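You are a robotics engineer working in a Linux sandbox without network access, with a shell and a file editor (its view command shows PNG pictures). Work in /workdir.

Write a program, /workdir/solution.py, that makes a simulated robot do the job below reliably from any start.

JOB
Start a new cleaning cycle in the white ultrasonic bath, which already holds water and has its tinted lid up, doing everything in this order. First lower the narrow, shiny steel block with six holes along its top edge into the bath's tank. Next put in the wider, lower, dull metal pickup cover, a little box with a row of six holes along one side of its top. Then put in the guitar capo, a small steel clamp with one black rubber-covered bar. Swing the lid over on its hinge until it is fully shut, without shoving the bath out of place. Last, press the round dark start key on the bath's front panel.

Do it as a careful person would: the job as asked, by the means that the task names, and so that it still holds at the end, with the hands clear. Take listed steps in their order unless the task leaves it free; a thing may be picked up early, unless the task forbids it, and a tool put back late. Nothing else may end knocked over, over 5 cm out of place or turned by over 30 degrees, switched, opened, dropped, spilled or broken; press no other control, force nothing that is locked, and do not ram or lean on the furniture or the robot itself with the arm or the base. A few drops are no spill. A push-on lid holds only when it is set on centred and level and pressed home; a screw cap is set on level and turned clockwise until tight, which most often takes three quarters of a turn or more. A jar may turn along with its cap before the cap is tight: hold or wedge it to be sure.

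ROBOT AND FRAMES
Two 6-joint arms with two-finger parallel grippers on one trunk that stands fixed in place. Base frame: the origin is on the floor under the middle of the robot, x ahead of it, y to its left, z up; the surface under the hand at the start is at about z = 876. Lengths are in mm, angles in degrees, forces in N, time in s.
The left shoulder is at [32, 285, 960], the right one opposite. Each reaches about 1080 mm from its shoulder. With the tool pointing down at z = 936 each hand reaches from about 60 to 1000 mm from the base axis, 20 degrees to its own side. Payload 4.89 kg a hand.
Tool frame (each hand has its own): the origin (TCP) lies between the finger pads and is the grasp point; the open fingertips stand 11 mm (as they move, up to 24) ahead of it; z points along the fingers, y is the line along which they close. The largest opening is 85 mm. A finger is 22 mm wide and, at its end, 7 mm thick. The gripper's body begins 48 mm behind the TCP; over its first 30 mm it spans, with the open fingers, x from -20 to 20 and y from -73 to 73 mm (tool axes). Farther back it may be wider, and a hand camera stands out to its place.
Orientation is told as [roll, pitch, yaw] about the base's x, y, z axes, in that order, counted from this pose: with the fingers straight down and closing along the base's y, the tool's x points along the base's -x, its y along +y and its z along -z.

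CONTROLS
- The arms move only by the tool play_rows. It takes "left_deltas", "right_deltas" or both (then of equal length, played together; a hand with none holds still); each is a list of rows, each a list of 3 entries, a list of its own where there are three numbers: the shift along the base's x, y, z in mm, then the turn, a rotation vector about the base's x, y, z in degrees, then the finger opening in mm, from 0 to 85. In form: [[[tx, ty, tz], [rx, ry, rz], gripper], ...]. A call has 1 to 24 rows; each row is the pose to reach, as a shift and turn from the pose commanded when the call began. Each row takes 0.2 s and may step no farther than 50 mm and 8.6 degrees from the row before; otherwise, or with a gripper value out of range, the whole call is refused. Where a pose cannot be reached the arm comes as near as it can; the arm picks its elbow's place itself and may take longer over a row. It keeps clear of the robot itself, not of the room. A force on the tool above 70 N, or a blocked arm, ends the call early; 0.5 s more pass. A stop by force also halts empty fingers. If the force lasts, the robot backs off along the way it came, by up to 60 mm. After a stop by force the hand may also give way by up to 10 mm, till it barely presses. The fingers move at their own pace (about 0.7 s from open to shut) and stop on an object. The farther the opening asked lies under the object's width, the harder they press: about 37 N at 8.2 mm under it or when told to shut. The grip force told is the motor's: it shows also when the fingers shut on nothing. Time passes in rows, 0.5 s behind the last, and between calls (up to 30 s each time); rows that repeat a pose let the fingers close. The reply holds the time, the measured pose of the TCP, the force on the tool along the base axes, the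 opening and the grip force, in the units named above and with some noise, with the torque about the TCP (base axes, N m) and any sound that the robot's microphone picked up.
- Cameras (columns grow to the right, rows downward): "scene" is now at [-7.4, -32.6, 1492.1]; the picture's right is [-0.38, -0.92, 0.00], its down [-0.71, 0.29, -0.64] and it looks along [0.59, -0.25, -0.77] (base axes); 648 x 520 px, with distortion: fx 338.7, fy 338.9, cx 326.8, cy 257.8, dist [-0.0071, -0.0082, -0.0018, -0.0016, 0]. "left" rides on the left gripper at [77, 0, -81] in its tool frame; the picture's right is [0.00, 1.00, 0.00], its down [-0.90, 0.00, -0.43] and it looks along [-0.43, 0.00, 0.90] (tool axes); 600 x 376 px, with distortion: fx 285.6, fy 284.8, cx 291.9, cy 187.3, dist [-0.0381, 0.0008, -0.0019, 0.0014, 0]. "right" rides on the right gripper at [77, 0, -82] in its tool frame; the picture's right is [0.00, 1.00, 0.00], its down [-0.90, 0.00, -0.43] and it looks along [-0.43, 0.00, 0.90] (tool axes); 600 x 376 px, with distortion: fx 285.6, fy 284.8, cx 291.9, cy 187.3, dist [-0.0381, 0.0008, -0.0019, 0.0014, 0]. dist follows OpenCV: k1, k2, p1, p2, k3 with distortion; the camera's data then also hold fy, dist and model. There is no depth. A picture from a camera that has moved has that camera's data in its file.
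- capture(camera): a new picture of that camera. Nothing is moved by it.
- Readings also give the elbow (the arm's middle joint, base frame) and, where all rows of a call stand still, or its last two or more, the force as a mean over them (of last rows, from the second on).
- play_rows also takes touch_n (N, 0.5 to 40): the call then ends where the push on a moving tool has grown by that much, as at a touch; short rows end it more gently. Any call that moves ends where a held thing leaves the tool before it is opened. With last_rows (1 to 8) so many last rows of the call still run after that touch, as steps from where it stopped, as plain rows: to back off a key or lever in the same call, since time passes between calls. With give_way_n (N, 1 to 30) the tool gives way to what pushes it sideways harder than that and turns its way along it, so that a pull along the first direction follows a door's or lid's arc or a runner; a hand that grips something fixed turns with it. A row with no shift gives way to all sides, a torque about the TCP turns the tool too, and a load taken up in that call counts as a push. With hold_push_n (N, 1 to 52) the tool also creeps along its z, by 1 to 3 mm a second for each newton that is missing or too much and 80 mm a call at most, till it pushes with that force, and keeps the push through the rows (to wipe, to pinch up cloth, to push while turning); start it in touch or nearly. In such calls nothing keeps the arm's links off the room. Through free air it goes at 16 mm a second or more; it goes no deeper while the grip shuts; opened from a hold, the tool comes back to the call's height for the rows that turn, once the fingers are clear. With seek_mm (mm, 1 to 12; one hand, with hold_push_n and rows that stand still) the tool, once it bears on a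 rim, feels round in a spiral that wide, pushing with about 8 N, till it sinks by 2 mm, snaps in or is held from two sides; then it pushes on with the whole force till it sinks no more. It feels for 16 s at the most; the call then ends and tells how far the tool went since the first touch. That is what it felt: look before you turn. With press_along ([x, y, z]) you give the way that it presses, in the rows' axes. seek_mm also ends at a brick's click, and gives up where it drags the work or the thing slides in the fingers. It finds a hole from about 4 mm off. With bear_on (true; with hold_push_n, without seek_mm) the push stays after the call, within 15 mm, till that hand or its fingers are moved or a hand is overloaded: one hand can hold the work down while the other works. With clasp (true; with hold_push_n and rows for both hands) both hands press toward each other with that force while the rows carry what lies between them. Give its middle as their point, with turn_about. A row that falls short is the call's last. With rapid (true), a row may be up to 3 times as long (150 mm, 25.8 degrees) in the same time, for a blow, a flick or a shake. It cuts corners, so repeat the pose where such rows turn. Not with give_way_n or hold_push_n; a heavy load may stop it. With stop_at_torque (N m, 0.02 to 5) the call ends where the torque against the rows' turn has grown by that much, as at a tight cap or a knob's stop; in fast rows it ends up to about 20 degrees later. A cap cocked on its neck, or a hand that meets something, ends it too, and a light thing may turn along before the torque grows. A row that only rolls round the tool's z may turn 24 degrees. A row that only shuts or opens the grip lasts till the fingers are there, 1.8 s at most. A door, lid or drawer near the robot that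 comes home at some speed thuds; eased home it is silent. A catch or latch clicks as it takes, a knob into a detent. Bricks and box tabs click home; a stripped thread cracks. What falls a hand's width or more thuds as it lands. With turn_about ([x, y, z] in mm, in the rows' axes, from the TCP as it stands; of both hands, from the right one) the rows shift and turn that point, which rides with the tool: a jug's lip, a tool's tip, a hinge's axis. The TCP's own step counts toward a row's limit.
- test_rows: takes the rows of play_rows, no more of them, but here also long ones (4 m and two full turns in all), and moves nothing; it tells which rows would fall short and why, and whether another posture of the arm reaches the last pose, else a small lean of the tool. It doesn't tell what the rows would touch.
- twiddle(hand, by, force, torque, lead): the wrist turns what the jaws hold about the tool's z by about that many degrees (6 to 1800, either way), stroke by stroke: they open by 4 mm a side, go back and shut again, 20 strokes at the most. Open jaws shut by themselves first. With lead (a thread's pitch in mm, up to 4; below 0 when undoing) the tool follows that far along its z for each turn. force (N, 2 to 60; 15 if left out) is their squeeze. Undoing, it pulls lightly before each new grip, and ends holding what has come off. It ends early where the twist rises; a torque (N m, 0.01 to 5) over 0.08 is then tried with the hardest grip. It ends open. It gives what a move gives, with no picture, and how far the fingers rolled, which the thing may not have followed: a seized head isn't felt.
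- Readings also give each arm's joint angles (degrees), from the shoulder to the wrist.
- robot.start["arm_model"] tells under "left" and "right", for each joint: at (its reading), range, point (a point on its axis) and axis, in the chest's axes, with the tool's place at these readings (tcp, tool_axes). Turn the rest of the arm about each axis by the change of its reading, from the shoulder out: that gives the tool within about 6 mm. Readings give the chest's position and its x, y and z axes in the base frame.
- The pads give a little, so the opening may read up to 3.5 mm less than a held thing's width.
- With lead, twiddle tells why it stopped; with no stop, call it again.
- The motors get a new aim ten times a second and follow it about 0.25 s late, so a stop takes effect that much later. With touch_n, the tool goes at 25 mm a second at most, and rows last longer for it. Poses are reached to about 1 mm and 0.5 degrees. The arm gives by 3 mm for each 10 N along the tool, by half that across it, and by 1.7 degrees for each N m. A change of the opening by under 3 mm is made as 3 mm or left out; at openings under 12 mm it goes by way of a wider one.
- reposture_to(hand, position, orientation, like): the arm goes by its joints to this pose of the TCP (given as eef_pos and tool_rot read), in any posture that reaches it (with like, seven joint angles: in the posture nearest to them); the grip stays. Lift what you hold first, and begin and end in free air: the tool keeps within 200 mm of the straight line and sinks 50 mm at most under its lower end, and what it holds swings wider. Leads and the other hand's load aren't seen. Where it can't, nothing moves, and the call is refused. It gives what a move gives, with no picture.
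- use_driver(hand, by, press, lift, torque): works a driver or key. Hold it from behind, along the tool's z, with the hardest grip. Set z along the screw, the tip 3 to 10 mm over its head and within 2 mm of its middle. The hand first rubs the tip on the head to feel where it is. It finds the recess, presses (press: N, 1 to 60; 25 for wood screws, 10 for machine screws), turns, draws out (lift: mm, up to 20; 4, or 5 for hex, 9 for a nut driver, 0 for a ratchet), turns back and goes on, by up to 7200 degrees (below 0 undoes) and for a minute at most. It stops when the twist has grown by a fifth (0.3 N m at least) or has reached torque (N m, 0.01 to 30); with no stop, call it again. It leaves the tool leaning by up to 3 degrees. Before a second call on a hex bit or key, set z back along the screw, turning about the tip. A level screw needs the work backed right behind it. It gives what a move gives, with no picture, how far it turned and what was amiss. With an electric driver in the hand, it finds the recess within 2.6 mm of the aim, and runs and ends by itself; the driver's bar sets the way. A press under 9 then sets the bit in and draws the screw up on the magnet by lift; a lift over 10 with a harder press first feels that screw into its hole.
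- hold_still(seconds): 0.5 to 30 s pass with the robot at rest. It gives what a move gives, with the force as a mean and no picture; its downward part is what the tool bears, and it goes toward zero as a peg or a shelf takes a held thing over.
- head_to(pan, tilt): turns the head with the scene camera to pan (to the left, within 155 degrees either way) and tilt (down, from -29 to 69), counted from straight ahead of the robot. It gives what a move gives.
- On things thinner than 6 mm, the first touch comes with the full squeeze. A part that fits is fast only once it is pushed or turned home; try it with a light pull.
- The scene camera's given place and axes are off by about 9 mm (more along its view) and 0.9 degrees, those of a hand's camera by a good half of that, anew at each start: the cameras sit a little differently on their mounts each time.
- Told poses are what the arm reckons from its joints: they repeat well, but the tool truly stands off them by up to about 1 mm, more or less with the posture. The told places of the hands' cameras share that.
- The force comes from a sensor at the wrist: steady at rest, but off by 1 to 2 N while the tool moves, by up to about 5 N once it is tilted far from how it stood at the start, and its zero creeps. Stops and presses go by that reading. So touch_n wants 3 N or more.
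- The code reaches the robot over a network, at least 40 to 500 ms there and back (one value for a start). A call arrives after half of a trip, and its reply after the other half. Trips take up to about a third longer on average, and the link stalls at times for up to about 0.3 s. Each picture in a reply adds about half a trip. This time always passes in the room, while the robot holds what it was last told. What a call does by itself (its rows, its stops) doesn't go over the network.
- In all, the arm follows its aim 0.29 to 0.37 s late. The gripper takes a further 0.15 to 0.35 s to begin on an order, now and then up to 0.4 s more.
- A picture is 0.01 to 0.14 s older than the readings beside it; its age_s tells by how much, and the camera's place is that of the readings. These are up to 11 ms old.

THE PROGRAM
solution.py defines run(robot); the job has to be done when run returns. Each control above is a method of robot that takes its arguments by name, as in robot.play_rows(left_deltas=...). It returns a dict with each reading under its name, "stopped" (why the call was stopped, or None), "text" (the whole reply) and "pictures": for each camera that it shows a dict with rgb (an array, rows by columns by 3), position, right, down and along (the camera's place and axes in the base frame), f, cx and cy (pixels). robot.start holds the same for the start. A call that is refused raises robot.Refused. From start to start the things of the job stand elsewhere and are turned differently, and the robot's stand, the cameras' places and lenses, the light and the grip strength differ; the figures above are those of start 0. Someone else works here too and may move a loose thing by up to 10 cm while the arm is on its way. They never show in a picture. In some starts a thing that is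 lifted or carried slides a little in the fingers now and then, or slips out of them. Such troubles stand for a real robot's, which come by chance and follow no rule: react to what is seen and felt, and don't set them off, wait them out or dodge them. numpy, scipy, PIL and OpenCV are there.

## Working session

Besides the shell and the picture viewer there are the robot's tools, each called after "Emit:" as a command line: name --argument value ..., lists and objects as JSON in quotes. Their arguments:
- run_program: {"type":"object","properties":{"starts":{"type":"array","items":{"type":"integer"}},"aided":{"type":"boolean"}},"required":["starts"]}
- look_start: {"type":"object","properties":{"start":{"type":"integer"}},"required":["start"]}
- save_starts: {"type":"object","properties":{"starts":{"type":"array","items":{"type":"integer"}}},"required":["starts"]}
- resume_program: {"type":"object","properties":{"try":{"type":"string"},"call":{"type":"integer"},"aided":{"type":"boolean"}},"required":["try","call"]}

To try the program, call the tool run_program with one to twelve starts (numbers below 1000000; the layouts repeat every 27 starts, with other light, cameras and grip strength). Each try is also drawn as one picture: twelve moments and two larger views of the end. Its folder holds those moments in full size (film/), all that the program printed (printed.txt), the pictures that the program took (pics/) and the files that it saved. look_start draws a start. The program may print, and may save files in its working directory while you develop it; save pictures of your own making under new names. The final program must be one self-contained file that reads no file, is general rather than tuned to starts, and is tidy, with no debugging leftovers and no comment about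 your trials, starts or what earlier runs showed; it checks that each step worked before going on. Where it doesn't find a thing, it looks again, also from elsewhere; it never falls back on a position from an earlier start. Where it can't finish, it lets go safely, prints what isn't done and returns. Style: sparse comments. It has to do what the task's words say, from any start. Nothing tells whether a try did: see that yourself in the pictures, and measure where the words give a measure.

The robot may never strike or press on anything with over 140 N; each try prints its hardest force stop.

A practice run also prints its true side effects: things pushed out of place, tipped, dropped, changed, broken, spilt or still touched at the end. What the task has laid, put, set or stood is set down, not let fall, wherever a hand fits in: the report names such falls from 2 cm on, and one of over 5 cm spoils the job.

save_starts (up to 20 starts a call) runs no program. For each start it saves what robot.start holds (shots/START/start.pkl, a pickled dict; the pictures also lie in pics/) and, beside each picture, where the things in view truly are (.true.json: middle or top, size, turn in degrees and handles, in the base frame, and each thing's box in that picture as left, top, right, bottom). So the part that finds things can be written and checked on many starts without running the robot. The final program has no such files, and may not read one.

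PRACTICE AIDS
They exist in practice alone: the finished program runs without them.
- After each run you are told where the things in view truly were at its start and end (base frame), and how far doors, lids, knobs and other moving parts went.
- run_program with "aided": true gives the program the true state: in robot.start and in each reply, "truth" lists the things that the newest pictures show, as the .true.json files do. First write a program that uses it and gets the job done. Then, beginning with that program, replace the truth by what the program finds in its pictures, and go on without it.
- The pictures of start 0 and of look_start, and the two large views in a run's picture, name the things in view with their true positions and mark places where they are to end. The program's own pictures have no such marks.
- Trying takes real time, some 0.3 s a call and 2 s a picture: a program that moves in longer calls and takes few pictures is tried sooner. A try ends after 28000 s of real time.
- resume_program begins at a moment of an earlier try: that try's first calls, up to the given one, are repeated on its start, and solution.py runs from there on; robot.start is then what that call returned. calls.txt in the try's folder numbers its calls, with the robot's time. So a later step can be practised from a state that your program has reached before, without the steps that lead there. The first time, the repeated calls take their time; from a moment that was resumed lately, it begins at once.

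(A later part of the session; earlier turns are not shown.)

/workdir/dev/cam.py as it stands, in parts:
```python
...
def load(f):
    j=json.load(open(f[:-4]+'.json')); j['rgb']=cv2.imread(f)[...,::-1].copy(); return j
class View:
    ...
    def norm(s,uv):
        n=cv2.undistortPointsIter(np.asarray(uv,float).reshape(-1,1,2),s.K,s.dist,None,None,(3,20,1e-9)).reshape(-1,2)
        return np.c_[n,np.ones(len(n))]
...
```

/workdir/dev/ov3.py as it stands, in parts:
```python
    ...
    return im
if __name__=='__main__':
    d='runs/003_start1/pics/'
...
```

View /workdir/v/a.jpg

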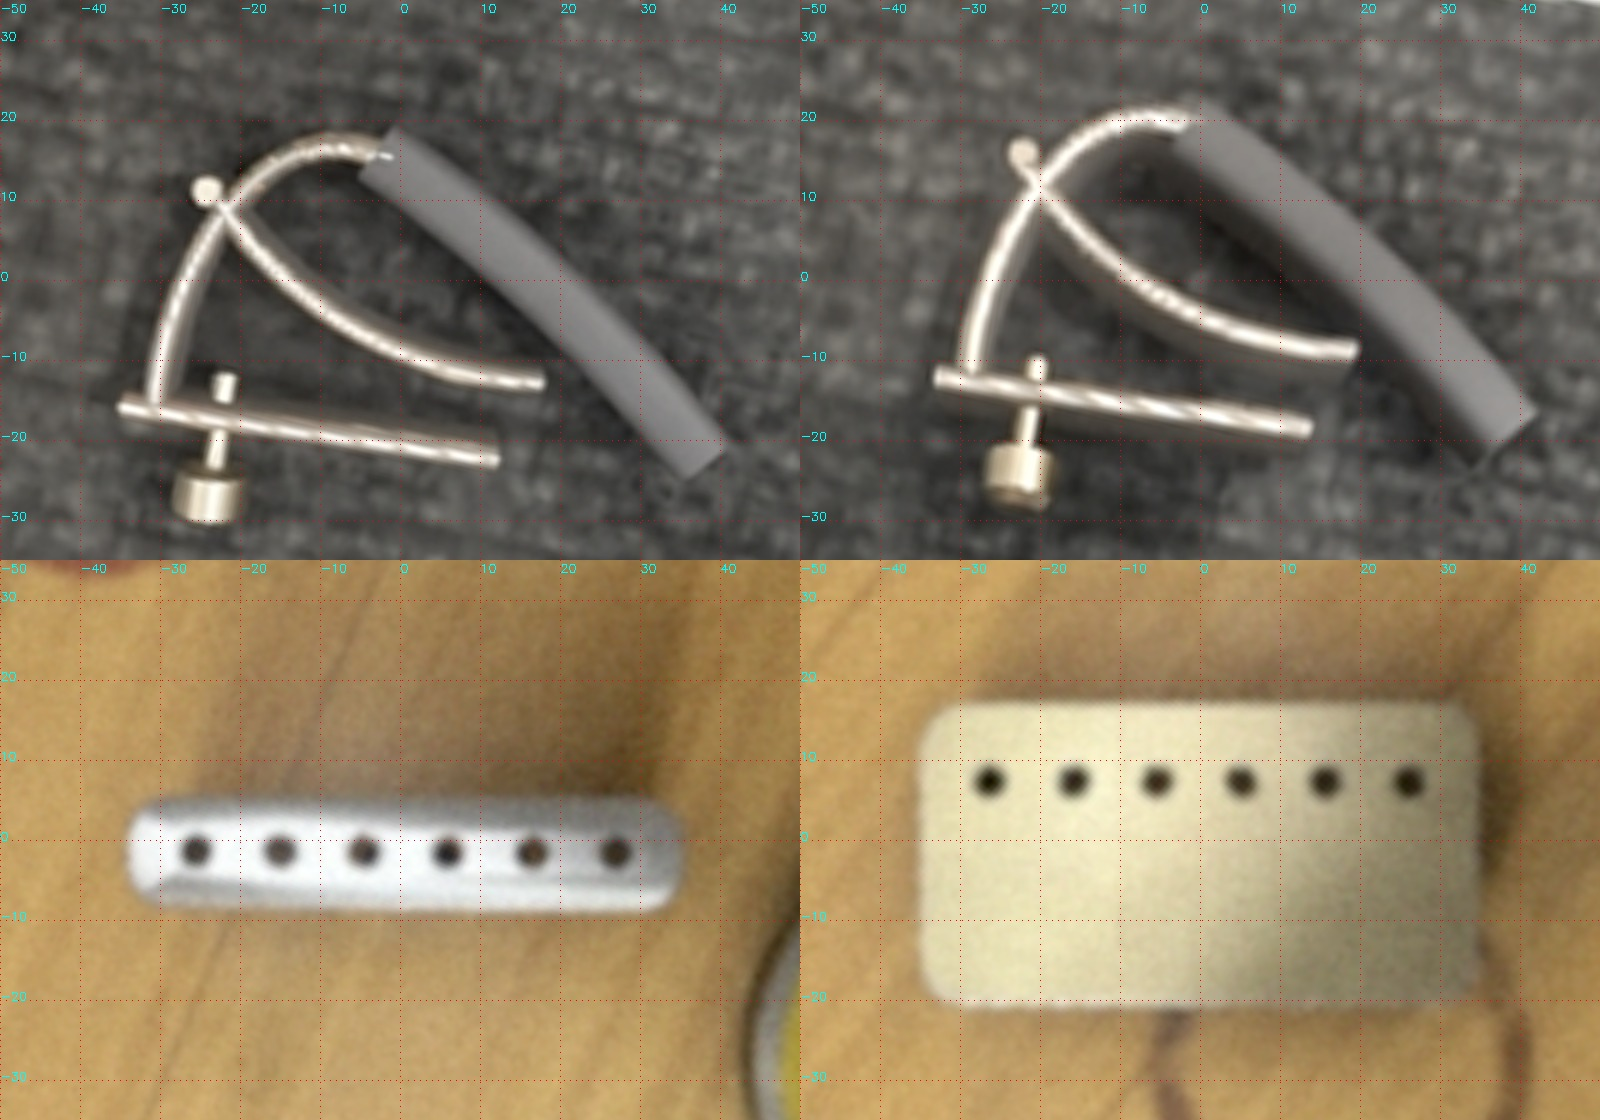

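View /workdir/v/b.jpg

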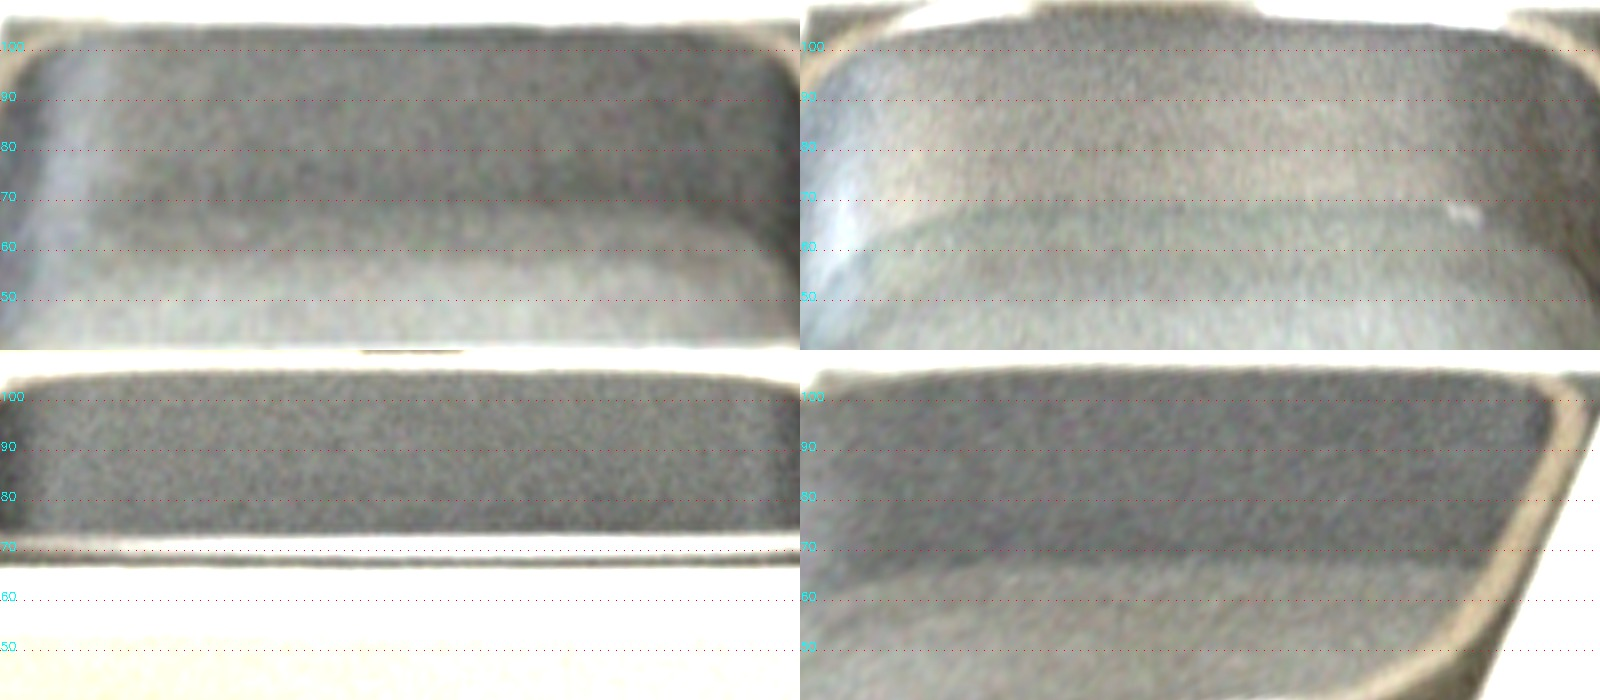

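```bash
cd /workdir; cat > dev/motion.py <<'E'
import pickle
import numpy as np
from scipy.spatial.transform import Rotation

DOWN = np.diag([-1.0, 1.0, -1.0])
UP = np.array([0.0, 0.0, 1.0])


def turn(vector):
    return Rotation.from_rotvec(np.radians(vector)).as_matrix()


def turn_vector(matrix):
    return np.degrees(Rotation.from_matrix(matrix).as_rotvec())


def about_z(angle):
    return turn([0, 0, angle])


def wrap(angle, period=360):
    return (angle + period / 2) % period - period / 2


def attitude(yaw, lean, roll=0.0):
    return Rotation.from_euler("xyz", [roll, -lean, yaw], degrees=True).as_matrix() @ DOWN


def pose(point, yaw=0.0, lean=0.0):
    return np.array([*point, yaw, lean, 0.0], float)


def shifted(p, shift):
    return np.r_[p[:3] + shift, p[3:]]


def tip_length(opening):
    return 23.7 - 57 * (1 - np.sqrt(1 - ((opening / 2 - 6) / 57) ** 2))


class Kinematics:
    def __init__(self, start, side):
        model, used = start["arm_model"][side], [0, 1, 3, 4, 5, 6]
        chest = np.array(start["chest position"])
        self.home = np.array(model["at"])[used]
        self.limits = np.array(model["range"])[used]
        self.points = np.array(model["point"])[used] + chest
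        self.axes = np.array(model["axis"])[used]
        self.axes /= np.linalg.norm(self.axes, axis=1)[:, None]
        self.tcp = np.array(model["tcp"]) + chest
        self.tool = np.array(model["tool_axes"]).T

    def forward(self, joints):
        steps = Rotation.from_rotvec(self.axes * np.radians(joints - self.home)[:, None]).as_matrix()
        R, t, points, axes = np.eye(3), np.zeros(3), [], []
        for point, axis, step in zip(self.points, self.axes, steps):
            points.append(R @ point + t)
            axes.append(R @ axis)
            t = t + R @ (point - step @ point)
            R = R @ step
        return R @ self.tcp + t, R @ self.tool, np.array(points), np.array(axes)

    def solve(self, target):
        joints = self.home.copy()
        here = self.forward(joints)
        first = np.r_[here[0], 0, 0, 0]
        for share in np.r_[np.linspace(0, 1, 14)[1:], np.ones(25)]:
            aim = first + share * (target - first)
            tcp, tool, points, axes = self.forward(joints)
            error = np.r_[aim[:3] - tcp, 300 * np.radians(turn_vector(attitude(*aim[3:]) @ tool.T))]
            if share == 1 and np.linalg.norm(error) < 0.2:
                return joints
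            J = np.vstack([np.cross(axes, tcp - points).T, 300 * axes.T])
            step = np.degrees(J.T @ np.linalg.solve(J @ J.T + 100 * np.eye(6), error))
            joints = np.clip(joints + step / max(1, np.abs(step).max() / 25), *self.limits.T)
        return None

    def margin(self, target):
        joints = self.solve(target)
        if joints is None:
            return -1.0
        return np.minimum(joints - self.limits[:, 0], self.limits[:, 1] - joints).min()


class Hand:
    def __init__(self, robot, side):
        self.robot, self.side, self.reading = robot, side, robot.start
        self.arm = Kinematics(robot.start, side)
        self.pose = np.zeros(6)
        self.pose = self.measured()
        self.opening = 85.0
        self.log = []

    def read(self, name):
        return np.array(self.reading[f"{self.side}_{name}"], float)

    def measured(self):
        roll, pitch, yaw = self.read("tool_rot")
        return np.r_[self.read("eef_pos"), self.pose[3] + wrap(yaw - self.pose[3]), -pitch, roll]

    def play(self, poses, **options):
        start, R = self.pose, attitude(*self.pose[3:])
        rows = [[(p[:3] - start[:3]).tolist(), turn_vector(attitude(*p[3:]) @ R.T).tolist(), float(self.opening)]
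                for p in poses]
        self.reading = self.robot.play_rows(**{self.side + "_deltas": rows}, **options)
        stopped = self.reading["stopped"]
        self.pose = poses[-1].copy()
        error = self.measured() - self.pose
        heard = [l for l in self.reading["text"].split("\n") if l.startswith("heard")]
        print(f"{self.reading['t']:6.1f}", self.side[0], np.round(self.pose, 1), "err", np.round(error, 1), self.read("wrist_force"),
              self.read("grip_width"), self.read("grasp_force"), (stopped or "")[:200], *heard)
        if stopped or np.abs(error).max() > 4:
            self.pose = self.measured()
            return False
        return True

    def move(self, *targets, speed=180.0, touch=None):
        knots = np.array([self.pose, *targets])
        steps = np.diff(knots, axis=0)
        times = np.maximum(np.linalg.norm(steps[:, :3], axis=1) / speed, np.linalg.norm(steps[:, 3:], axis=1) / 36)
        path = []
        for knot, step, time in zip(knots, steps, times):
            count = max(1, int(np.ceil(time / 0.2)))
            path += [knot + step * (i + 1) / count for i in range(count)]
        options = {"touch_n": touch} if touch else {}
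        return all(self.play(path[i:i + 22], **options) for i in range(0, len(path), 22))

    def grip(self, opening):
        self.opening = opening
        self.play([self.pose] * 3)
        return float(self.read("grip_width"))

    def snap(self, tag, camera=None):
        r = self.robot.capture(camera=camera or self.side)
        self.log.append(dict(tag=tag, camera=camera or self.side, pic=r["pictures"][camera or self.side], truth=r.get("truth"),
                             pose=self.pose.copy(), reading={k: v for k, v in self.reading.items() if k not in ("pictures", "truth", "text")}))
        return r
E
cat > dev/aided1.py <<'E'

TABLE = 876.0
KNOWN = {}

def note(r):
    for t in r.get("truth") or []:
        KNOWN[t["name"]] = t

def show(name):
    t = KNOWN[name]; print("   TRUE", name, t["centre"], t.get("yaw"), t.get("tilt"), t.get("foot_top_z"), t.get("now"))

def look(h, tag, name=None, camera=None):
    note(h.snap(tag, camera))
    if name: show(name)

def corner(opening, lean):
    return attitude(0, lean) @ [11, 0, tip_length(opening)]

def bath_frame():
    t = KNOWN["ultrasonic bath"]
    return np.array([*t["centre"][:2], TABLE]), t["yaw"] + 90

def at_bath(point, lean, yaw=0):
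    c, a = bath_frame()
    return pose(c + about_z(a) @ point, a + yaw, lean)

SPEC = {"tremolo block": dict(width=14, bite=25, slot=50, back=5), "pickup cover": dict(width=38, bite=7, slot=-8, back=5),
        "capo": dict(width=40, bite=1.5, slot=5, back=5)}

def grasp_for(h, name, lean):
    t = KNOWN[name]; s = SPEC[name]
    c = np.array([*t["centre"][:2], t["foot_top_z"][0]]); axis = t["yaw"]
    mid = c
    if name == "capo":
        axis = axis - 8
        o = c + about_z(t["yaw"]) @ [-2.5, 5.7, 0]
        mid = o + about_z(axis) @ [5.3, -1.45, 0]
        c = o + about_z(axis) @ [-2, -1.45, 0]
    best = None
    for yaw in (wrap(axis), wrap(axis + 180)):
        back = s["back"] * min(1, lean / 20)
        p = c + about_z(yaw) @ ([-back, 0, s["bite"]] - (corner(s["width"], lean) if lean else [0, 0, -tip_length(s["width"])]) * np.array([1, 1, 1.]))
        g = pose(p, yaw, lean)
        m = min(h.arm.margin(g), h.arm.margin(shifted(g, [0, 0, 80])))
        score = min(m, 25) * 20 - abs(yaw)
        if best is None or score > best[0]:
            best = score, g, about_z(-yaw) @ (mid - p), m
    print("grasp", name, np.round(best[1], 1), np.round(best[2], 1), best[3])
    return best[1], best[2]

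def pick(h, name, lean):
    s = SPEC[name]
    for attempt in range(4):
        g, off = grasp_for(h, name, lean)
        h.opening = 85
        top = pose([g[0], g[1], 1060], g[3] * 0, 0)
        h.move(top); look(h, "far " + name, name)
        g, off = grasp_for(h, name, lean)
        h.opening = s["width"] + 18
        h.move(shifted(g, [0, 0, 100])); look(h, "hover " + name, name)
        g, off = grasp_for(h, name, lean)
        h.move(shifted(g, [0, 0, 45])); look(h, "near " + name, name)
        g2, off = grasp_for(h, name, lean)
        if np.abs(g2 - g).max() > 3: continue
        h.move(g, speed=25, touch=5); look(h, "down " + name, name)
        w = h.grip(0)
        look(h, "held " + name, name)
        ok = h.move(shifted(g, [0, 0, 50]), speed=80); look(h, "lifted " + name, name)
        if abs(h.read("grip_width") - s["width"]) < 5: return off
        h.grip(s["width"] + 18); h.move(shifted(g, [0, 0, 120])); look(h, "lost " + name, name)
    raise RuntimeError("no pick")

def put(h, name):
    s = SPEC[name]
    for lean in range(23, 33):
        if h.arm.margin(at_bath([-3, s["slot"], 113 + s["bite"] + 26], lean)) > 8: break
    for attempt in range(3):
        off = pick(h, name, lean)
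        over = at_bath(np.array([0, s["slot"], 113]) - off, lean)
        front = at_bath(np.array([-140, s["slot"], 125]) - off, lean)
        mid = h.pose + 0.45 * (front - h.pose); mid[3:] = front[3:]
        ok = h.move(mid, front); look(h, "front " + name, name); show("ultrasonic bath")
        if abs(h.read("grip_width") - s["width"]) > 5:
            look(h, "lost " + name, name); look(h, "lost " + name, name, "scene"); h.move(shifted(h.pose, [0, 0, 100])); look(h, "lost " + name, name); continue
        over = at_bath(np.array([0, s["slot"], 113]) - off, lean)
        h.move(over, speed=100); look(h, "over " + name, name)
        h.move(shifted(over, [0, 0, -55]), speed=25, touch=4)
        h.move(shifted(over, [0, 0, -66]), speed=8, touch=3); look(h, "set " + name, name)
        h.grip(s["width"] + 5); look(h, "open " + name, name)
        if name == "pickup cover":
            h.move(shifted(h.pose, [0, 0, 18]), speed=40)
            h.grip(0)
            tip = corner(0, lean)
            h.move(at_bath(np.array([-4, 24, 50 + 26]) - tip, lean), speed=40, touch=4)
            h.move(at_bath(np.array([-4, 24, 50 + 9]) - tip, lean), speed=25, touch=4)
            h.move(at_bath(np.array([-4, -25.5, 50 + 9]) - tip, lean), speed=20, touch=3.5)
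            h.move(at_bath(np.array([-4, -18, 50 + 12]) - tip, lean), speed=40); look(h, "nudged " + name, name)
        up = h.pose.copy(); up[2] = over[2] - s["bite"] + 2
        h.move(up, speed=60)
        h.opening = 85
        h.move(at_bath([-25, 0, 185], 36)); look(h, "tank " + name, name); show("bath lid"); show("ultrasonic bath")
        h.move(at_bath([-250, 0, 200], 20))
        return
    raise RuntimeError("no put")

def survey(h, x, y):
    for dx, dy, z, yaw, lean in [(0, 0, 1150, 0, 0), (-40, 60, 1100, -70, 0), (60, -40, 1080, 0, -30), (0, -60, 1120, 70, 10)]:
        h.move(pose([x + dx, y + dy, z], yaw, lean)); look(h, "survey")

def job(robot, L, R):
    note(robot.start)
    R.move(pose([400, -430, 1250]))
    survey(R, 430, -430)
    R.move(pose([400, -520, 1200]))
    survey(L, 420, 100)
    L.move(at_bath([-250, 0, 220], 20)); look(L, "bath far")
    L.move(at_bath([-110, 0, 190], 30)); look(L, "bath near")
    L.move(at_bath([-250, 0, 220], 20))
    put(L, "tremolo block")
    put(L, "pickup cover")
    L.move(pose([480, 250, 1150]))
    for attempt in range(3):
        off = pick(R, "capo", 0)
        R.move(shifted(R.pose, [0, 0, 40]))
        yaw = 0 if abs(R.pose[3]) < 120 else 0
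        spot = pose(np.array([380, -60, TABLE]) - about_z(yaw) @ off, yaw, 0)
        R.move(shifted(spot, [0, 0, 70]), shifted(spot, [0, 0, 12])); look(R, "relay", "capo")
        if R.read("grip_width") < 20:
            R.move(shifted(R.pose, [0, 0, 100])); look(R, "lost capo", "capo", "scene"); continue
        R.move(shifted(spot, [0, 0, -3]), speed=10, touch=3)
        R.grip(56); R.move(shifted(spot, [0, 0, 100])); look(R, "relayed", "capo")
        R.move(pose([400, -520, 1200]))
        break
    put(L, "capo")
    # lid
    L.opening = 0
    for lean in range(45, 70, 2):
        tip = corner(0, lean)
        arc = lambda a, r: at_bath(np.array([68 - r * np.cos(np.radians(a)), 58, 108 + r * np.sin(np.radians(a))]) - tip, lean)
        if L.arm.margin(arc(88, 150)) > 8 and L.arm.margin(arc(90, 120)) > 8: break
    print("lid lean", lean)
    L.move(at_bath([-120, 58, 280], lean)); look(L, "lid", "bath lid")
    L.move(arc(65, 165), arc(88, 150), arc(90, 120)); look(L, "lid", "bath lid")
    for a in (80, 70, 55, 40, 25, 10):
        L.move(arc(a, 118), speed=50); look(L, "lid", "bath lid")
    L.move(arc(-2, 118), speed=6, touch=3); look(L, "lid", "bath lid"); print(L.pose[2] + tip[2] - TABLE)
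    L.move(shifted(L.pose, [0, 0, 30]), at_bath([-110, 0, 190], 30)); look(L, "lid shut", "bath lid")
    edge = attitude(0, 45) @ [-11, 0, tip_length(0)]
    L.move(at_bath([-170, -30, 130], 45)); look(L, "key", "start key")
    key = lambda x: at_bath(np.array([x, -50, 26]) - edge, 45)
    L.move(key(-100), key(-75), speed=60)
    for x in np.arange(-72, -64.9, 1):
        L.move(key(x), speed=5); L.reading = robot.hold_still(seconds=.5); note(L.reading); print(x, L.read("wrist_force")); show("start key"); show("ultrasonic bath")
    look(L, "key", "start key")
    L.move(key(-100), at_bath([-170, -30, 130], 45)); look(L, "key after", "start key")
    robot.hold_still(seconds=3); look(L, "key after", "start key")

def run(robot):
    np.set_printoptions(suppress=True, linewidth=200)
    L, R = Hand(robot, "left"), Hand(robot, "right")
    R.log = L.log
    try:
        job(robot, L, R)
    finally:
        pickle.dump(dict(start=robot.start, log=L.log), open("log.pkl", "wb"))
E
cat dev/motion.py dev/aided1.py > solution.py
```

```text
(no output)
```

Emit:
run_program --starts '[0]' --aided true

```text
start 0: the program ran to its end; ended at 238 s after 171 calls; force stops 0; side effects: none; picture: runs/005_start0/film.png
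truly, at the start (base frame, mm): tremolo block middle [361.0, 127.0, 894.0], turned -58.0 degrees; ultrasonic bath middle [960.0, 90.0, 929.0], turned -90.0 degrees; pickup cover middle [513.0, -59.0, 885.0], turned -120.0 degrees; capo middle [472.0, -778.0, 885.0], turned 54.0 degrees; bath lid middle [1012.0, 90.0, 1052.0], turned to 75.0 degrees (shut 0.0, open 100.0); start key middle [892.0, 40.0, 902.0], slid to -0.0 (shut 0.0, open 2.0); oiling tin middle [590.0, 200.0, 882.0], turned -90.0 degrees; press lever middle [784.0, 368.0, 1142.0], turned to -0.0 degrees (shut 0.0, open 110.0); fourth tuning key middle [577.0, 70.0, 886.0], turned to -0.0 degrees (shut 0.0, open 360.0); press ram middle [720.0, 400.0, 1012.0], slid to 0.0 (shut 0.0, open 24.0); fifth tuning key middle [577.0, 34.0, 886.0], turned to -0.0 degrees (shut 0.0, open 360.0); sixth tuning key middle [577.0, -2.0, 886.0], turned to -0.0 degrees (shut 0.0, open 360.0)
truly, at the end (base frame, mm): ultrasonic bath middle [961.0, 90.0, 929.0], turned -90.0 degrees; bath lid middle [959.0, 90.0, 986.0], turned to -0.0 degrees (shut 0.0, open 100.0); start key middle [893.0, 40.0, 902.0], slid to -0.0 (shut 0.0, open 2.0); third tuning key middle [683.0, 70.0, 886.0], turned to 0.0 degrees (shut 0.0, open 360.0); second tuning key middle [683.0, 34.0, 886.0], turned to 0.0 degrees (shut 0.0, open 360.0); first tuning key middle [683.0, -2.0, 886.0], turned to 0.0 degrees (shut 0.0, open 360.0); control plate middle [710.0, -50.0, 877.0], turned -86.0 degrees; hide glue cup middle [880.0, -80.0, 913.0], turned -90.0 degrees; fret middle [730.0, 250.0, 900.0], slid to 0.0 (shut 0.0, open 2.0); fretting test block middle [730.0, 250.0, 888.0], turned -90.0 degrees; fourth tuning key middle [577.0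, 70.0, 886.0], turned to -0.0 degrees (shut 0.0, open 360.0); fifth tuning key middle [577.0, 34.0, 886.0], turned to -0.0 degrees (shut 0.0, open 360.0); water jug middle [902.0, 271.0, 941.0], turned -30.0 degrees; sixth tuning key middle [577.0, -2.0, 886.0], turned to -0.0 degrees (shut 0.0, open 360.0); jack soldering jig middle [750.0, -170.0, 891.0], turned -80.0 degrees; oiling tin middle [590.0, 200.0, 882.0], turned -90.0 degrees
truly, parts that move: bath lid turns from 0 (shut) to 100 (open) degrees: 75 at the start, -0 to 75 on the way, -0 at the end; start key slides from 0 (shut) to 2 (open) mm: -0 at the start, -0 to 1.5 on the way, -0 at the end; press lever turns from 0 (shut) to 110 (open) degrees: -0 at the start, -0 to -0 on the way, -0 at the end; fourth tuning key turns from 0 (shut) to 360 (open) degrees: -0 at the start, -0 to -0 on the way, -0 at the end; press ram slides from 0 (shut) to 24 (open) mm: 0 at the start, 0 to 0 on the way, 0 at the end; fifth tuning key turns from 0 (shut) to 360 (open) degrees: -0 at the start, -0 to -0 on the way, -0 at the end; sixth tuning key turns from 0 (shut) to 360 (open) degrees: -0 at the start, -0 to -0 on the way, -0 at the end; capo jaw turns from 10 (shut) to -8 (open) degrees: -0 at the start, -0 to -0 on the way, 0 at the end
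0.8   0.   45.    0. ] err [-0.5 -0.3  0.1  0.2 -0.1  0.1] [-0.2  0.6 -0.1] 0.0 26.9 
 214.8 l [863.7  40.  910.8   0.   45.    0. ] err [-0.2 -0.5 -0.4  0.2 -0.1  0.1] [-0.1  0.4 -0.7] 0.0 26.5 
-72.0 [-0.1  0.6 -0.8]
   TRUE start key [892.0, 40.0, 902.0] None None None -0.0
   TRUE ultrasonic bath [960.0, 90.0, 929.0] -90.0 0 [876.0, 981.0] None
 217.0 l [864.7  40.  910.8   0.   45.    0. ] err [ 0.2  0.3 -0.2  0.2  0.   0.1] [-0.1  0.3 -0.4] 0.0 26.5 
-71.0 [ 0.   0.5 -0.3]
   TRUE start key [892.0, 40.0, 902.0] None None None -0.0
   TRUE ultrasonic bath [960.0, 90.0, 929.0] -90.0 0 [876.0, 981.0] None
 219.2 l [865.7  40.  910.8   0.   45.    0. ] err [-0.1 -0.3 -0.1  0.2  0.   0.1] [ 0.   0.2 -0.4] 0.0 26.4 
-70.0 [-0.1  0.3 -0.1]
   TRUE start key [892.0, 40.0, 902.0] None None None -0.0
   TRUE ultrasonic bath [960.0, 90.0, 929.0] -90.0 0 [876.0, 981.0] None
 221.4 l [866.7  40.  910.8   0.   45.    0. ] err [-0.2  0.   0.4  0.2 -0.1  0.1] [-1.1  0.1 -0.2] 0.0 26.6 
-69.0 [-1.2  0.  -0.7]
   TRUE start key [892.0, 40.0, 902.0] None None None 0.5
   TRUE ultrasonic bath [960.0, 90.0, 929.0] -90.0 0 [876.0, 981.0] None
 223.6 l [867.7  40.  910.8   0.   45.    0. ] err [-0.3  0.   0.1  0.2 -0.1  0.1] [-2.   1.2 -0.5] 0.0 26.7  heard: click
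-68.0 [-1.7  1.  -0.7]
   TRUE start key [893.0, 40.0, 902.0] None None None 1.0
   TRUE ultrasonic bath [960.0, 90.0, 929.0] -90.0 0 [876.0, 981.0] None
 225.8 l [868.7  40.  910.8   0.   45.    0. ] err [-1.  -0.1  0.2  0.2 -0.1  0.1] [-2.6 -0.1 -0.6] 0.0 26.9 
-67.0 [-2.6  0.  -0.5]
   TRUE start key [894.0, 40.0, 902.0] None None None 1.5
   TRUE ultrasonic bath [960.0, 90.0, 929.0] -90.0 0 [876.0, 981.0] None
 228.0 l [869.7  40.  910.8   0.   45.    0. ] err [-1.9 -0.1  0.2  0.2 -0.2  0.1] [-4.4  0.1 -0.4] 0.0 27.4 
-66.0 [-4.4  0.  -0.4]
   TRUE start key [894.0, 40.0, 902.0] None None None 1.5
   TRUE ultrasonic bath [960.0, 90.0, 929.0] -90.0 0 [876.0, 981.0] None
 230.2 l [870.7  40.  910.8   0.   45.    0. ] err [-2.  -0.2  0.5  0.2 -0.1  0.1] [-4.4  0.4 -0.3] 0.0 26.7 
-65.0 [-4.3  0.1 -0.4]
   TRUE start key [895.0, 40.0, 902.0] None None None 1.5
   TRUE ultrasonic bath [961.0, 90.0, 929.0] -90.0 0 [876.0, 981.0] None
   TRUE start key [895.0, 40.0, 902.0] None None None 1.5
 233.3 l [ 791.   60. 1006.    0.   45.    0.] err [-0.4  0.4 -1.   0.2  0.   0.1] [ 0.1  0.9 -0.8] 0.0 26.7 
   TRUE start key [893.0, 40.0, 902.0] None None None -0.0
   TRUE start key [893.0, 40.0, 902.0] None None None -0.0
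```

```bash
cd /workdir; sed -n '12,150p' runs/005_start0/printed.txt | sed 's/the force on the tool changed.*got/TOUCH/' | tr -s ' ' | cut -c1-150
```

```text
 33.6 l [ 850. 90. 1066. 0. 30. 0.] err [ 0.1 -0.3 -0.4 0.1 -0.3 0. ] [-0.3 0.1 0. ] 85.3 0.0 
 35.5 l [ 710. 90. 1096. 0. 20. 0.] err [-0.1 -0.2 0.2 0. 0.1 -0.1] [-0.2 0.7 -0.2] 85.3 0.0 
grasp tremolo block [358.8 130.5 927.1 -58. 23. 0. ] [ 4.1 -0. -51.1] 20.33595319681271
 38.3 l [ 358.8 130.5 1060. 0. 0. 0. ] err [-0.2 -0. 0. -0.1 0.2 -0.1] [ 0. 0. -0.3] 85.3 0.1 
 TRUE tremolo block [361.0, 127.0, 894.0] -58.0 0 [876.0, 912.0] None
grasp tremolo block [358.8 130.5 927.1 -58. 23. 0. ] [ 4.1 -0. -51.1] 20.33595319681271
 41.2 l [ 358.8 130.5 1027.1 -58. 23. 0. ] err [ 0.2 -0.4 -0.1 -0.1 0. 0.3] [0.3 0.3 1.1] 32.0 0.0 
 TRUE tremolo block [361.0, 127.0, 894.0] -58.0 0 [876.0, 912.0] None
grasp tremolo block [358.8 130.5 927.1 -58. 23. 0. ] [ 4.1 -0. -51.1] 20.33595319681271
 42.8 l [358.8 130.5 972.1 -58. 23. 0. ] err [-0.4 -0.3 0.5 -0.1 0.1 0.3] [0.2 0.1 0.9] 32.0 0.2 
 TRUE tremolo block [361.0, 127.0, 894.0] -58.0 0 [876.0, 912.0] None
grasp tremolo block [358.8 130.5 927.1 -58. 23. 0. ] [ 4.1 -0. -51.1] 20.33595319681271
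 45.6 l [358.8 130.5 927.1 -58. 23. 0. ] err [-0.2 -0.5 0.5 -0.1 0. 0.3] [0.2 0.1 0.4] 32.0 0.1 
 TRUE tremolo block [361.0, 127.0, 894.0] -58.0 0 [876.0, 912.0] None
 47.9 l [358.8 130.5 927.1 -58. 23. 0. ] err [-0.1 -0.5 0.6 -0.1 0. 0.3] [0.6 0.1 0.7] 14.0 37.0 
 TRUE tremolo block [361.0, 127.0, 894.0] -58.0 1 [876.0, 912.0] None
 49.8 l [358.8 130.5 977.1 -58. 23. 0. ] err [-0.3 -0.4 0.1 0. 0. 0.2] [ 0.3 0.1 -2.7] 14.0 36.9 
 TRUE tremolo block [360.0, 127.0, 944.0] -58.0 1 [926.0, 962.0] None
 54.3 l [ 815.9 140. 1052.1 0. 23. 0. ] err [ 0.1 -0. -0.1 0.1 0.1 -0.1] [-0.2 0.6 -2.1] 14.0 36.7 
 TRUE tremolo block [820.0, 140.0, 1019.0] 0.0 0 [1001.0, 1037.0] None
 TRUE ultrasonic bath [960.0, 90.0, 929.0] -90.0 0 [876.0, 981.0] None
 57.0 l [ 955.9 140. 1040.1 0. 23. 0. ] err [ 0.2 -0.1 -0. 0.1 0.1 -0.1] [ 0.1 0.2 -3. ] 14.0 37.1 
 TRUE tremolo block [961.0, 140.0, 1007.0] 0.0 0 [989.0, 1025.0] None
 60.2 l [955.9 140. 985.1 0. 23. 0. ] err [ 0.4 -0.2 -0.6 0.1 0.1 -0.1] [-0.3 -0.3 -2.2] 14.0 36.8 
 62.7 l [955.9 140. 974.1 0. 23. 0. ] err [ 0.3 0.2 1.8 0.1 0. -0.1] [-0.2 -0.1 -1.5] 14.0 36.9 stopped in row 7 (left hand): TOUCH
 TRUE tremolo block [960.0, 140.0, 943.0] 0.0 0 [925.0, 961.0] None
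 64.9 l [956.2 140.2 975.9 0.1 23. -0.1] err [0.2 0.1 0.2 0. 0.1 0. ] [ 0.1 0.4 -0.1] 19.4 0.0 
 TRUE tremolo block [961.0, 140.0, 943.0] 0.0 0 [925.0, 961.0] None
 66.8 l [ 956.2 140.2 1017.1 0.1 23. -0.1] err [-0.1 -0.7 0.2 0. 0.1 0. ] [ 0.1 0.7 -0.5] 19.4 0.1 
 68.7 l [ 935. 90. 1061. 0. 36. 0.] err [-0.4 0. 0.3 0. -0.1 -0.1] [-0.4 0.3 -0.5] 85.3 0.0 
 TRUE tremolo block [961.0, 140.0, 943.0] 0.0 0 [925.0, 961.0] None
 TRUE bath lid [1012.0, 90.0, 1052.0] None None None 75.0
 TRUE ultrasonic bath [960.0, 90.0, 929.0] -90.0 0 [876.0, 981.0] None
 71.3 l [ 710. 90. 1076. 0. 20. 0.] err [-0.2 0.1 -0.2 -0.2 0.3 0.2] [ 0.4 0.1 -0.4] 85.3 0.1 
grasp pickup cover [511.2 -62.1 907.7 60. 23. 0. ] [ 3.5 -0. -31.7] 57.644227341378
 73.5 l [ 511.2 -62.1 1060. 0. 0. 0. ] err [-0.4 0.1 0.1 0. 0.3 0.4] [-0.1 0. -0.3] 85.3 0.1 
 TRUE pickup cover [513.0, -59.0, 885.0] -120.0 0 [876.0, 894.0] None
grasp pickup cover [511.2 -62.1 907.7 60. 23. 0. ] [ 3.5 -0. -31.7] 57.644227341378
 76.5 l [ 511.2 -62.1 1007.7 60. 23. 0. ] err [-0.3 -0.4 -0.1 0.1 0.1 0.1] [-0.3 0.1 -0.8] 56.5 0.0 
 TRUE pickup cover [513.0, -59.0, 885.0] -120.0 0 [876.0, 894.0] None
grasp pickup cover [511.2 -62.1 907.7 60. 23. 0. ] [ 3.5 -0. -31.7] 57.644227341378
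 78.0 l [511.2 -62.1 952.7 60. 23. 0. ] err [-0.3 -0.4 -0.2 0.1 0.2 0.1] [-0.6 0. -0.4] 56.5 0.1 
 TRUE pickup cover [513.0, -59.0, 885.0] -120.0 0 [876.0, 894.0] None
grasp pickup cover [511.2 -62.1 907.7 60. 23. 0. ] [ 3.5 -0. -31.7] 57.644227341378
 80.9 l [511.2 -62.1 907.7 60. 23. 0. ] err [-0.2 -0.2 -0.1 0.1 0.1 0.1] [-0.2 0.5 -0.5] 56.5 0.0 
 TRUE pickup cover [513.0, -59.0, 885.0] -120.0 0 [876.0, 894.0] None
 83.2 l [511.2 -62.1 907.7 60. 23. 0. ] err [-0.1 -0.2 -0.1 0.1 0.1 0. ] [-0.4 0.3 -0.4] 38.2 36.8 
 TRUE pickup cover [512.0, -59.0, 885.0] -120.0 0 [876.0, 894.0] None
 85.1 l [511.2 -62.1 957.7 60. 23. 0. ] err [-0.4 -0.1 0.4 0.1 0.1 0.1] [-0.3 0. -1.4] 38.2 36.8 
 TRUE pickup cover [512.0, -58.0, 935.0] -120.0 0 [926.0, 944.0] None
 89.2 l [ 816.5 82. 1032.7 0. 23. 0. ] err [-0.2 -0.1 0.6 -0.2 0. 0.2] [ 0. 0.3 -0.2] 38.2 36.5 
 TRUE pickup cover [819.0, 82.0, 1010.0] 180.0 0 [1001.0, 1019.0] None
 TRUE ultrasonic bath [960.0, 90.0, 929.0] -90.0 0 [876.0, 981.0] None
 92.1 l [ 956.5 82. 1020.7 0. 23. 0. ] err [-0.4 0.1 -0.4 -0.1 0. 0.2] [-0.5 0.4 -0.4] 38.2 36.5 
 TRUE pickup cover [960.0, 82.0, 998.0] 180.0 0 [989.0, 1007.0] None
 95.3 l [956.5 82. 965.7 0. 23. 0. ] err [ 0. -0.1 0.3 -0.1 0. 0.2] [-0.1 0.4 -0.1] 38.2 37.2 
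 98.2 l [956.5 82. 954.7 0. 23. 0. ] err [ 0.3 -0.1 2.1 -0.1 0.1 0.1] [ 0. -0.2 0.9] 38.2 36.8 stopped in row 7 (left hand): TOUCH
 TRUE pickup cover [960.0, 82.0, 934.0] 180.0 0 [925.0, 943.0] None
 100.4 l [956.8 81.9 956.8 -0.1 23.1 0.1] err [0. 0. 0. 0. 0. 0.1] [-0.2 -0.3 -0.1] 43.2 0.0 
 TRUE pickup cover [960.0, 82.0, 934.0] 180.0 0 [925.0, 943.0] None
 102.1 l [956.8 81.9 974.8 -0.1 23.1 0.1] err [-0.3 0.1 -0.3 0. 0. 0. ] [-0.2 0. -0.6] 43.2 0.1 
 104.2 l [956.8 81.9 974.8 -0.1 23.1 0.1] err [-0.3 0.1 -0.4 0. 0. 0. ] [-0.1 0.2 -0.7] 0.0 28.3 
 106.3 l [957. 114. 977.8 0. 23. 0. ] err [-0.5 -0.1 -0.2 -0.1 0.1 0.1] [-0.1 -0.1 -0.2] 0.0 28.2 
 107.9 l [957. 114. 960.8 0. 23. 0. ] err [-0.9 -0.2 -0.1 -0.1 0.1 0.2] [0.2 0.9 0.2] 0.0 28.8 
 111.4 l [957. 64.5 960.8 0. 23. 0. ] err [-0.3 6. 0.8 -0.1 0.1 0.3] [-0.9 2.6 0.6] 0.0 28.4 stopped in row 13 (left hand): TOUCH
 112.5 l [957. 72. 963.8 0. 23. 0. ] err [ 0.1 -0.4 -1.4 0.1 -0.1 -0.3] [-0.2 0.1 -0.6] 0.0 28.6 
 TRUE pickup cover [963.0, 42.0, 934.0] -172.0 0 [925.0, 943.0] None
 114.5 l [ 957. 72. 1015.7 0. 23. 0. ] err [-0.4 -0.2 -1.4 0.1 -0.1 -0.3] [ 0.2 0.3 -0.5] 0.0 28.2 
 116.5 l [ 935. 90. 1061. 0. 36. 0.] err [-0.7 0. -1. 0. -0.3 -0.3] [ 0.2 0. -0.8] 85.3 0.1 
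 TRUE pickup cover [963.0, 42.0, 934.0] -172.0 0 [925.0, 943.0] None
 TRUE bath lid [1012.0, 90.0, 1052.0] None None None 74.7
 TRUE ultrasonic bath [960.0, 90.0, 929.0] -90.0 0 [876.0, 981.0] None
 118.9 l [ 710. 90. 1076. 0. 20. 0.] err [-0.6 -0.1 -0.7 -0.1 0.1 -0.4] [ 0.7 0.8 -0.4] 85.3 0.0 
 121.6 l [ 480. 250. 1150. 0. 0. 0.] err [-0.7 -0.1 -0.9 -0.1 0.1 -0.4] [-0.3 -0.4 0. ] 85.3 0.0 
grasp capo [ 465.6 -779.1 903.5 46. 0. 0. ] [ 7.3 -0. -23.5] 53.00074183140684
 124.2 r [ 465.6 -779.1 1060. 0. 0. 0. ] err [-0.2 0.2 0.2 0.1 0.2 0.2] [0.1 0.4 1.5] 85.3 0.0 
 TRUE capo [472.0, -778.0, 885.0] 54.0 0 [880.0, 890.0] None
grasp capo [ 465.6 -779.1 903.5 46. 0. 0. ] [ 7.3 -0. -23.5] 53.00074183140684
 126.7 r [ 465.6 -779.1 1003.5 46. 0. 0. ] err [0.2 0.1 0. 0.1 0.2 0.3] [0.1 1.2 0.6] 58.0 0.0 
 TRUE capo [472.0, -778.0, 885.0] 54.0 0 [880.0, 890.0] None
grasp capo [ 465.6 -779.1 903.5 46. 0. 0. ] [ 7.3 -0. -23.5] 53.00074183140684
 128.2 r [ 465.6 -779.1 948.5 46. 0. 0. ] err [-0.4 0. 0.1 0.1 0.2 0.3] [-0.6 0.5 1. ] 58.3 0.1 
 TRUE capo [472.0, -778.0, 885.0] 54.0 0 [880.0, 890.0] None
grasp capo [ 465.6 -779.1 903.5 46. 0. 0. ] [ 7.3 -0. -23.5] 53.00074183140684
 131.1 r [ 465.6 -779.1 903.5 46. 0. 0. ] err [ 0. -0.1 0.1 0.1 0.2 0.3] [ 0.1 -0.4 1.4] 58.0 0.1 
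 TRUE capo [472.0, -778.0, 885.0] 54.0 0 [880.0, 890.0] None
 133.4 r [ 465.6 -779.1 903.5 46. 0. 0. ] err [0.1 0.2 0.4 0.1 0.1 0.3] [0.1 0. 0.9] 39.6 36.7 
 TRUE capo [472.0, -778.0, 885.0] 54.0 0 [880.0, 890.0] None
 135.3 r [ 465.6 -779.1 953.5 46. 0. 0. ] err [0.3 0.2 0. 0.1 0.2 0.3] [-0.7 0.3 -0.5] 39.6 36.2 
 TRUE capo [472.0, -778.0, 935.0] 54.0 0 [930.0, 940.0] None
 136.8 r [ 465.6 -779.1 993.5 46. 0. 0. ] err [ 0.1 0.2 -0.1 0.1 0.1 0.3] [-0.8 0.9 0.5] 39.6 36.7 
 142.0 r [372.7 -60. 940.5 0. 0. 0. ] err [-0.5 0.4 0.4 0.2 0.5 0.2] [-0.1 0.4 0.3] 39.2 36.7 
 143.1 r [372.7 -60. 911.5 0. 0. 0. ] err [-0.1 0.4 0.5 0.2 0.3 0. ] [-0.4 -0.5 -0.2] 39.2 36.4 
 TRUE capo [377.0, -64.0, 892.0] 8.0 4 [884.0, 900.0] None
 145.3 r [372.7 -60. 896.5 0. 0. 0. ] err [-0.1 0.6 7. 0.2 0.2 0. ] [0.1 0. 1.2] 39.2 36.3 stopped in row 7 (right hand): TOUCH
 147.2 r [372.6 -59.4 903.5 0.2 0.2 0. ] err [0. 0. 0. 0. 0. 0.] [-0.2 -0.2 1.4] 56.5 0.1 
 148.7 r [372.7 -60. 999.5 0. -0. 0. ] err [-0.3 -1.2 -0.4 0.2 0.3 0. ] [ 0.4 -0.1 -0.3] 56.5 0.1 
 TRUE capo [378.0, -64.0, 881.0] 8.0 0 [876.0, 886.0] None
 152.5 r [ 400. -520. 1200. 0. 0. 0.] err [-0.2 -0.5 -0.5 -0.2 -0.1 0.2] [0.7 0.9 0.8] 56.5 0.2 
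grasp capo [369.3 -60.2 902. 0. 23. 0. ] [ 10.8 0. -26. ] 48.1724900687651
 155.4 l [ 369.3 -60.2 1060. 0. 0. 0. ] err [-0.5 -0.4 -1.1 -0.1 -0.1 -0.2] [-0.1 0.8 -0.3] 85.3 0.0 
 TRUE capo [378.0, -64.0, 881.0] 8.0 0 [876.0, 886.0] None
grasp capo [369.3 -60.2 902. 0. 23. 0. ] [ 10.8 0. -26. ] 48.1724900687651
 157.2 l [ 369.3 -60.2 1002. 0. 23. 0. ] err [ 0.1 -0. -0.7 0. -0.1 -0.5] [ 0.2 0.6 -0.4] 58.0 0.0 
 TRUE capo [378.0, -64.0, 881.0] 8.0 0 [876.0, 886.0] None
grasp capo [369.3 -60.2 902. 0. 23. 0. ] [ 10.8 0. -26. ] 48.1724900687651
 158.7 l [369.3 -60.2 947. 0. 23. 0. ] err [-0.6 -0.5 -0.7 0. 0. -0.5] [-0.1 0.2 -0.4] 58.0 0.1 
 TRUE capo [378.0, -64.0, 881.0] 8.0 0 [876.0, 886.0] None
grasp capo [369.3 -60.2 902. 0. 23. 0. ] [ 10.8 0. -26. ] 48.1724900687651
 161.6 l [369.3 -60.2 902. 0. 23. 0. ] err [-0.3 -0.3 -0.9 0. 0. -0.5] [ 0.3 -0.1 0. ] 58.0 0.1 
 TRUE capo [378.0, -64.0, 881.0] 8.0 0 [876.0, 886.0] None
 163.9 l [369.3 -60.2 902. 0. 23. 0. ] err [-0.3 -0.3 -0.9 0. 0. -0.5] [ 0.1 -0.5 0. ] 39.2 36.5 
 TRUE capo [378.0, -64.0, 881.0] 8.0 0 [876.0, 886.0] None
 165.8 l [369.3 -60.2 952. 0. 23. 0. ] err [-0.4 -0.2 -1.3 0. -0.1 -0.5] [ 0.1 0. -1.6] 39.2 36.2 
 TRUE capo [377.0, -63.0, 931.0] 8.0 0 [926.0, 936.0] None
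 169.7 l [ 809.2 95. 1027. 0. 23. 0. ] err [-0.2 0.2 -0.8 0. 0. -0.5] [ 0.2 0.3 -0.9] 39.2 37.1 
 TRUE capo [817.0, 92.0, 1006.0] 8.0 0 [1001.0, 1011.0] None
 TRUE ultrasonic bath [960.0, 90.0, 929.0] -90.0 0 [876.0, 981.0] None
 172.3 l [ 949.2 95. 1015. 0. 23. 0. ] err [-0.4 -0.5 -1.2 -0.1 0. -0.5] [ 0.2 0.4 -0.8] 39.2 36.9 
 TRUE capo [957.0, 91.0, 994.0] 8.0 0 [989.0, 999.0] None
 175.6 l [949.2 95. 960. 0. 23. 0. ] err [-0.2 -0.6 -0.4 0. 0. -0.5] [0.3 0.3 0. ] 39.2 36.7 
 178.1 l [949.2 95. 949. 0. 23. 0. ] err [-0.2 -0.4 1.1 -0.1 0. -0.4] [0.3 0. 0.4] 39.2 36.3 stopped in row 7 (left hand): TOUCH
 TRUE capo [958.0, 91.0, 930.0] 8.0 0 [925.0, 935.0] None
 180.2 l [949. 94.6 950.1 -0.1 23. -0.4] err [ 0.1 0.7 0.8 0.2 0.1 -0.1] [0.7 2.9 1.3] 45.4 0.0 
 TRUE capo [958.0, 91.0, 930.0] 8.0 0 [925.0, 935.0] None
 182.7 l [ 949. 94.6 1015.5 -0.1 23. -0.4] err [ 0. -0.4 -0.5 0.1 0. -0.1] [ 0.6 0. -0.7] 45.4 0.0 
 184.0 l [ 935. 90. 1061. 0. 36. 0.] err [ 0.2 0.7 -0.1 0. -0.1 0. ] [-0.2 0.3 -0.5] 85.3 0.0 
 TRUE capo [958.0, 91.0, 930.0] 8.0 0 [925.0, 935.0] None
 TRUE bath lid [1012.0, 90.0, 1052.0] None None None 74.5
 TRUE ultrasonic bath [960.0, 90.0, 929.0] -90.0 0 [876.0, 981.0] None
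 186.5 l [ 710. 90. 1076. 0. 20. 0.] err [-0.3 0.6 -0.2 0. 0. 0. ] [-0.1 -0.3 -0.1] 85.3 0.0 
lid lean 45
 188.3 l [ 840. 148. 1156. 0. 45. 0.] err [-0.2 0.2 0.3 -0.2 -0.5 0.1] [ 0. 0.6 -0.6] 0.0 26.7 
 TRUE bath lid [1012.0, 90.0, 1052.0] None None None 74.5
 190.8 l [1019.2 148. 1128.3 0. 45. 0. ] err [-0.4 0.3 -0.4 0. -0.1 0. ] [ 0.1 0.8 -0.2] 0.0 26.6 
 TRUE bath lid [1012.0, 90.0, 1052.0] None None None 74.5
 192.5 l [ 998.8 148. 1124.5 0. 45. 0. ] err [ 0. 1.1 -0.1 0. 0. -0.1] [ 0. 0.5 -0.3] 0.0 26.5 
 TRUE bath lid [1010.0, 90.0, 1051.0] None None None 73.4
 194.2 l [ 978.9 148. 1119.2 0. 45. 0. ] err [-0.8 0.6 0.2 0. 0. -0.1] [ 0. 0.7 -0.1] 0.0 27.0 
```

```bash
cd /workdir; cat > dev/show.py <<'E'
import sys,pickle,cv2,numpy as np,re
def show(runs,pat,cols=3,sc=1.,out='v/a.jpg',flip=False):
    ims=[]
    for run in runs:
      L=pickle.load(open(f'{run}/log.pkl','rb'))['log']
      for i,e in enumerate(L):
        if re.search(pat,e['tag']):
            im=e['pic']['rgb'][...,::-1].copy(); im=cv2.resize(im,None,fx=sc,fy=sc,interpolation=cv2.INTER_CUBIC if sc>1 else cv2.INTER_AREA)
            cv2.putText(im,f"{run.split('/')[-1]} {i} {e['tag']}",(5,15),0,.5,(0,255,255),1); ims.append(im)
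    h=max(i.shape[0] for i in ims);w=max(i.shape[1] for i in ims)
    M=np.zeros((h*((len(ims)+cols-1)//cols),w*cols,3),np.uint8)
    for k,i in enumerate(ims): M[k//cols*h:k//cols*h+i.shape[0],k%cols*w:k%cols*w+i.shape[1]]=i
    cv2.imwrite(out,M,[1,90])
if __name__=='__main__':
    show(sys.argv[5:],sys.argv[1],int(sys.argv[2]),float(sys.argv[3]),sys.argv[4])
E
python3 dev/show.py '^(front|over|tank|lid shut|key after)' 3 1 v/a.jpg runs/005_start0
```

```text
(no output)
```

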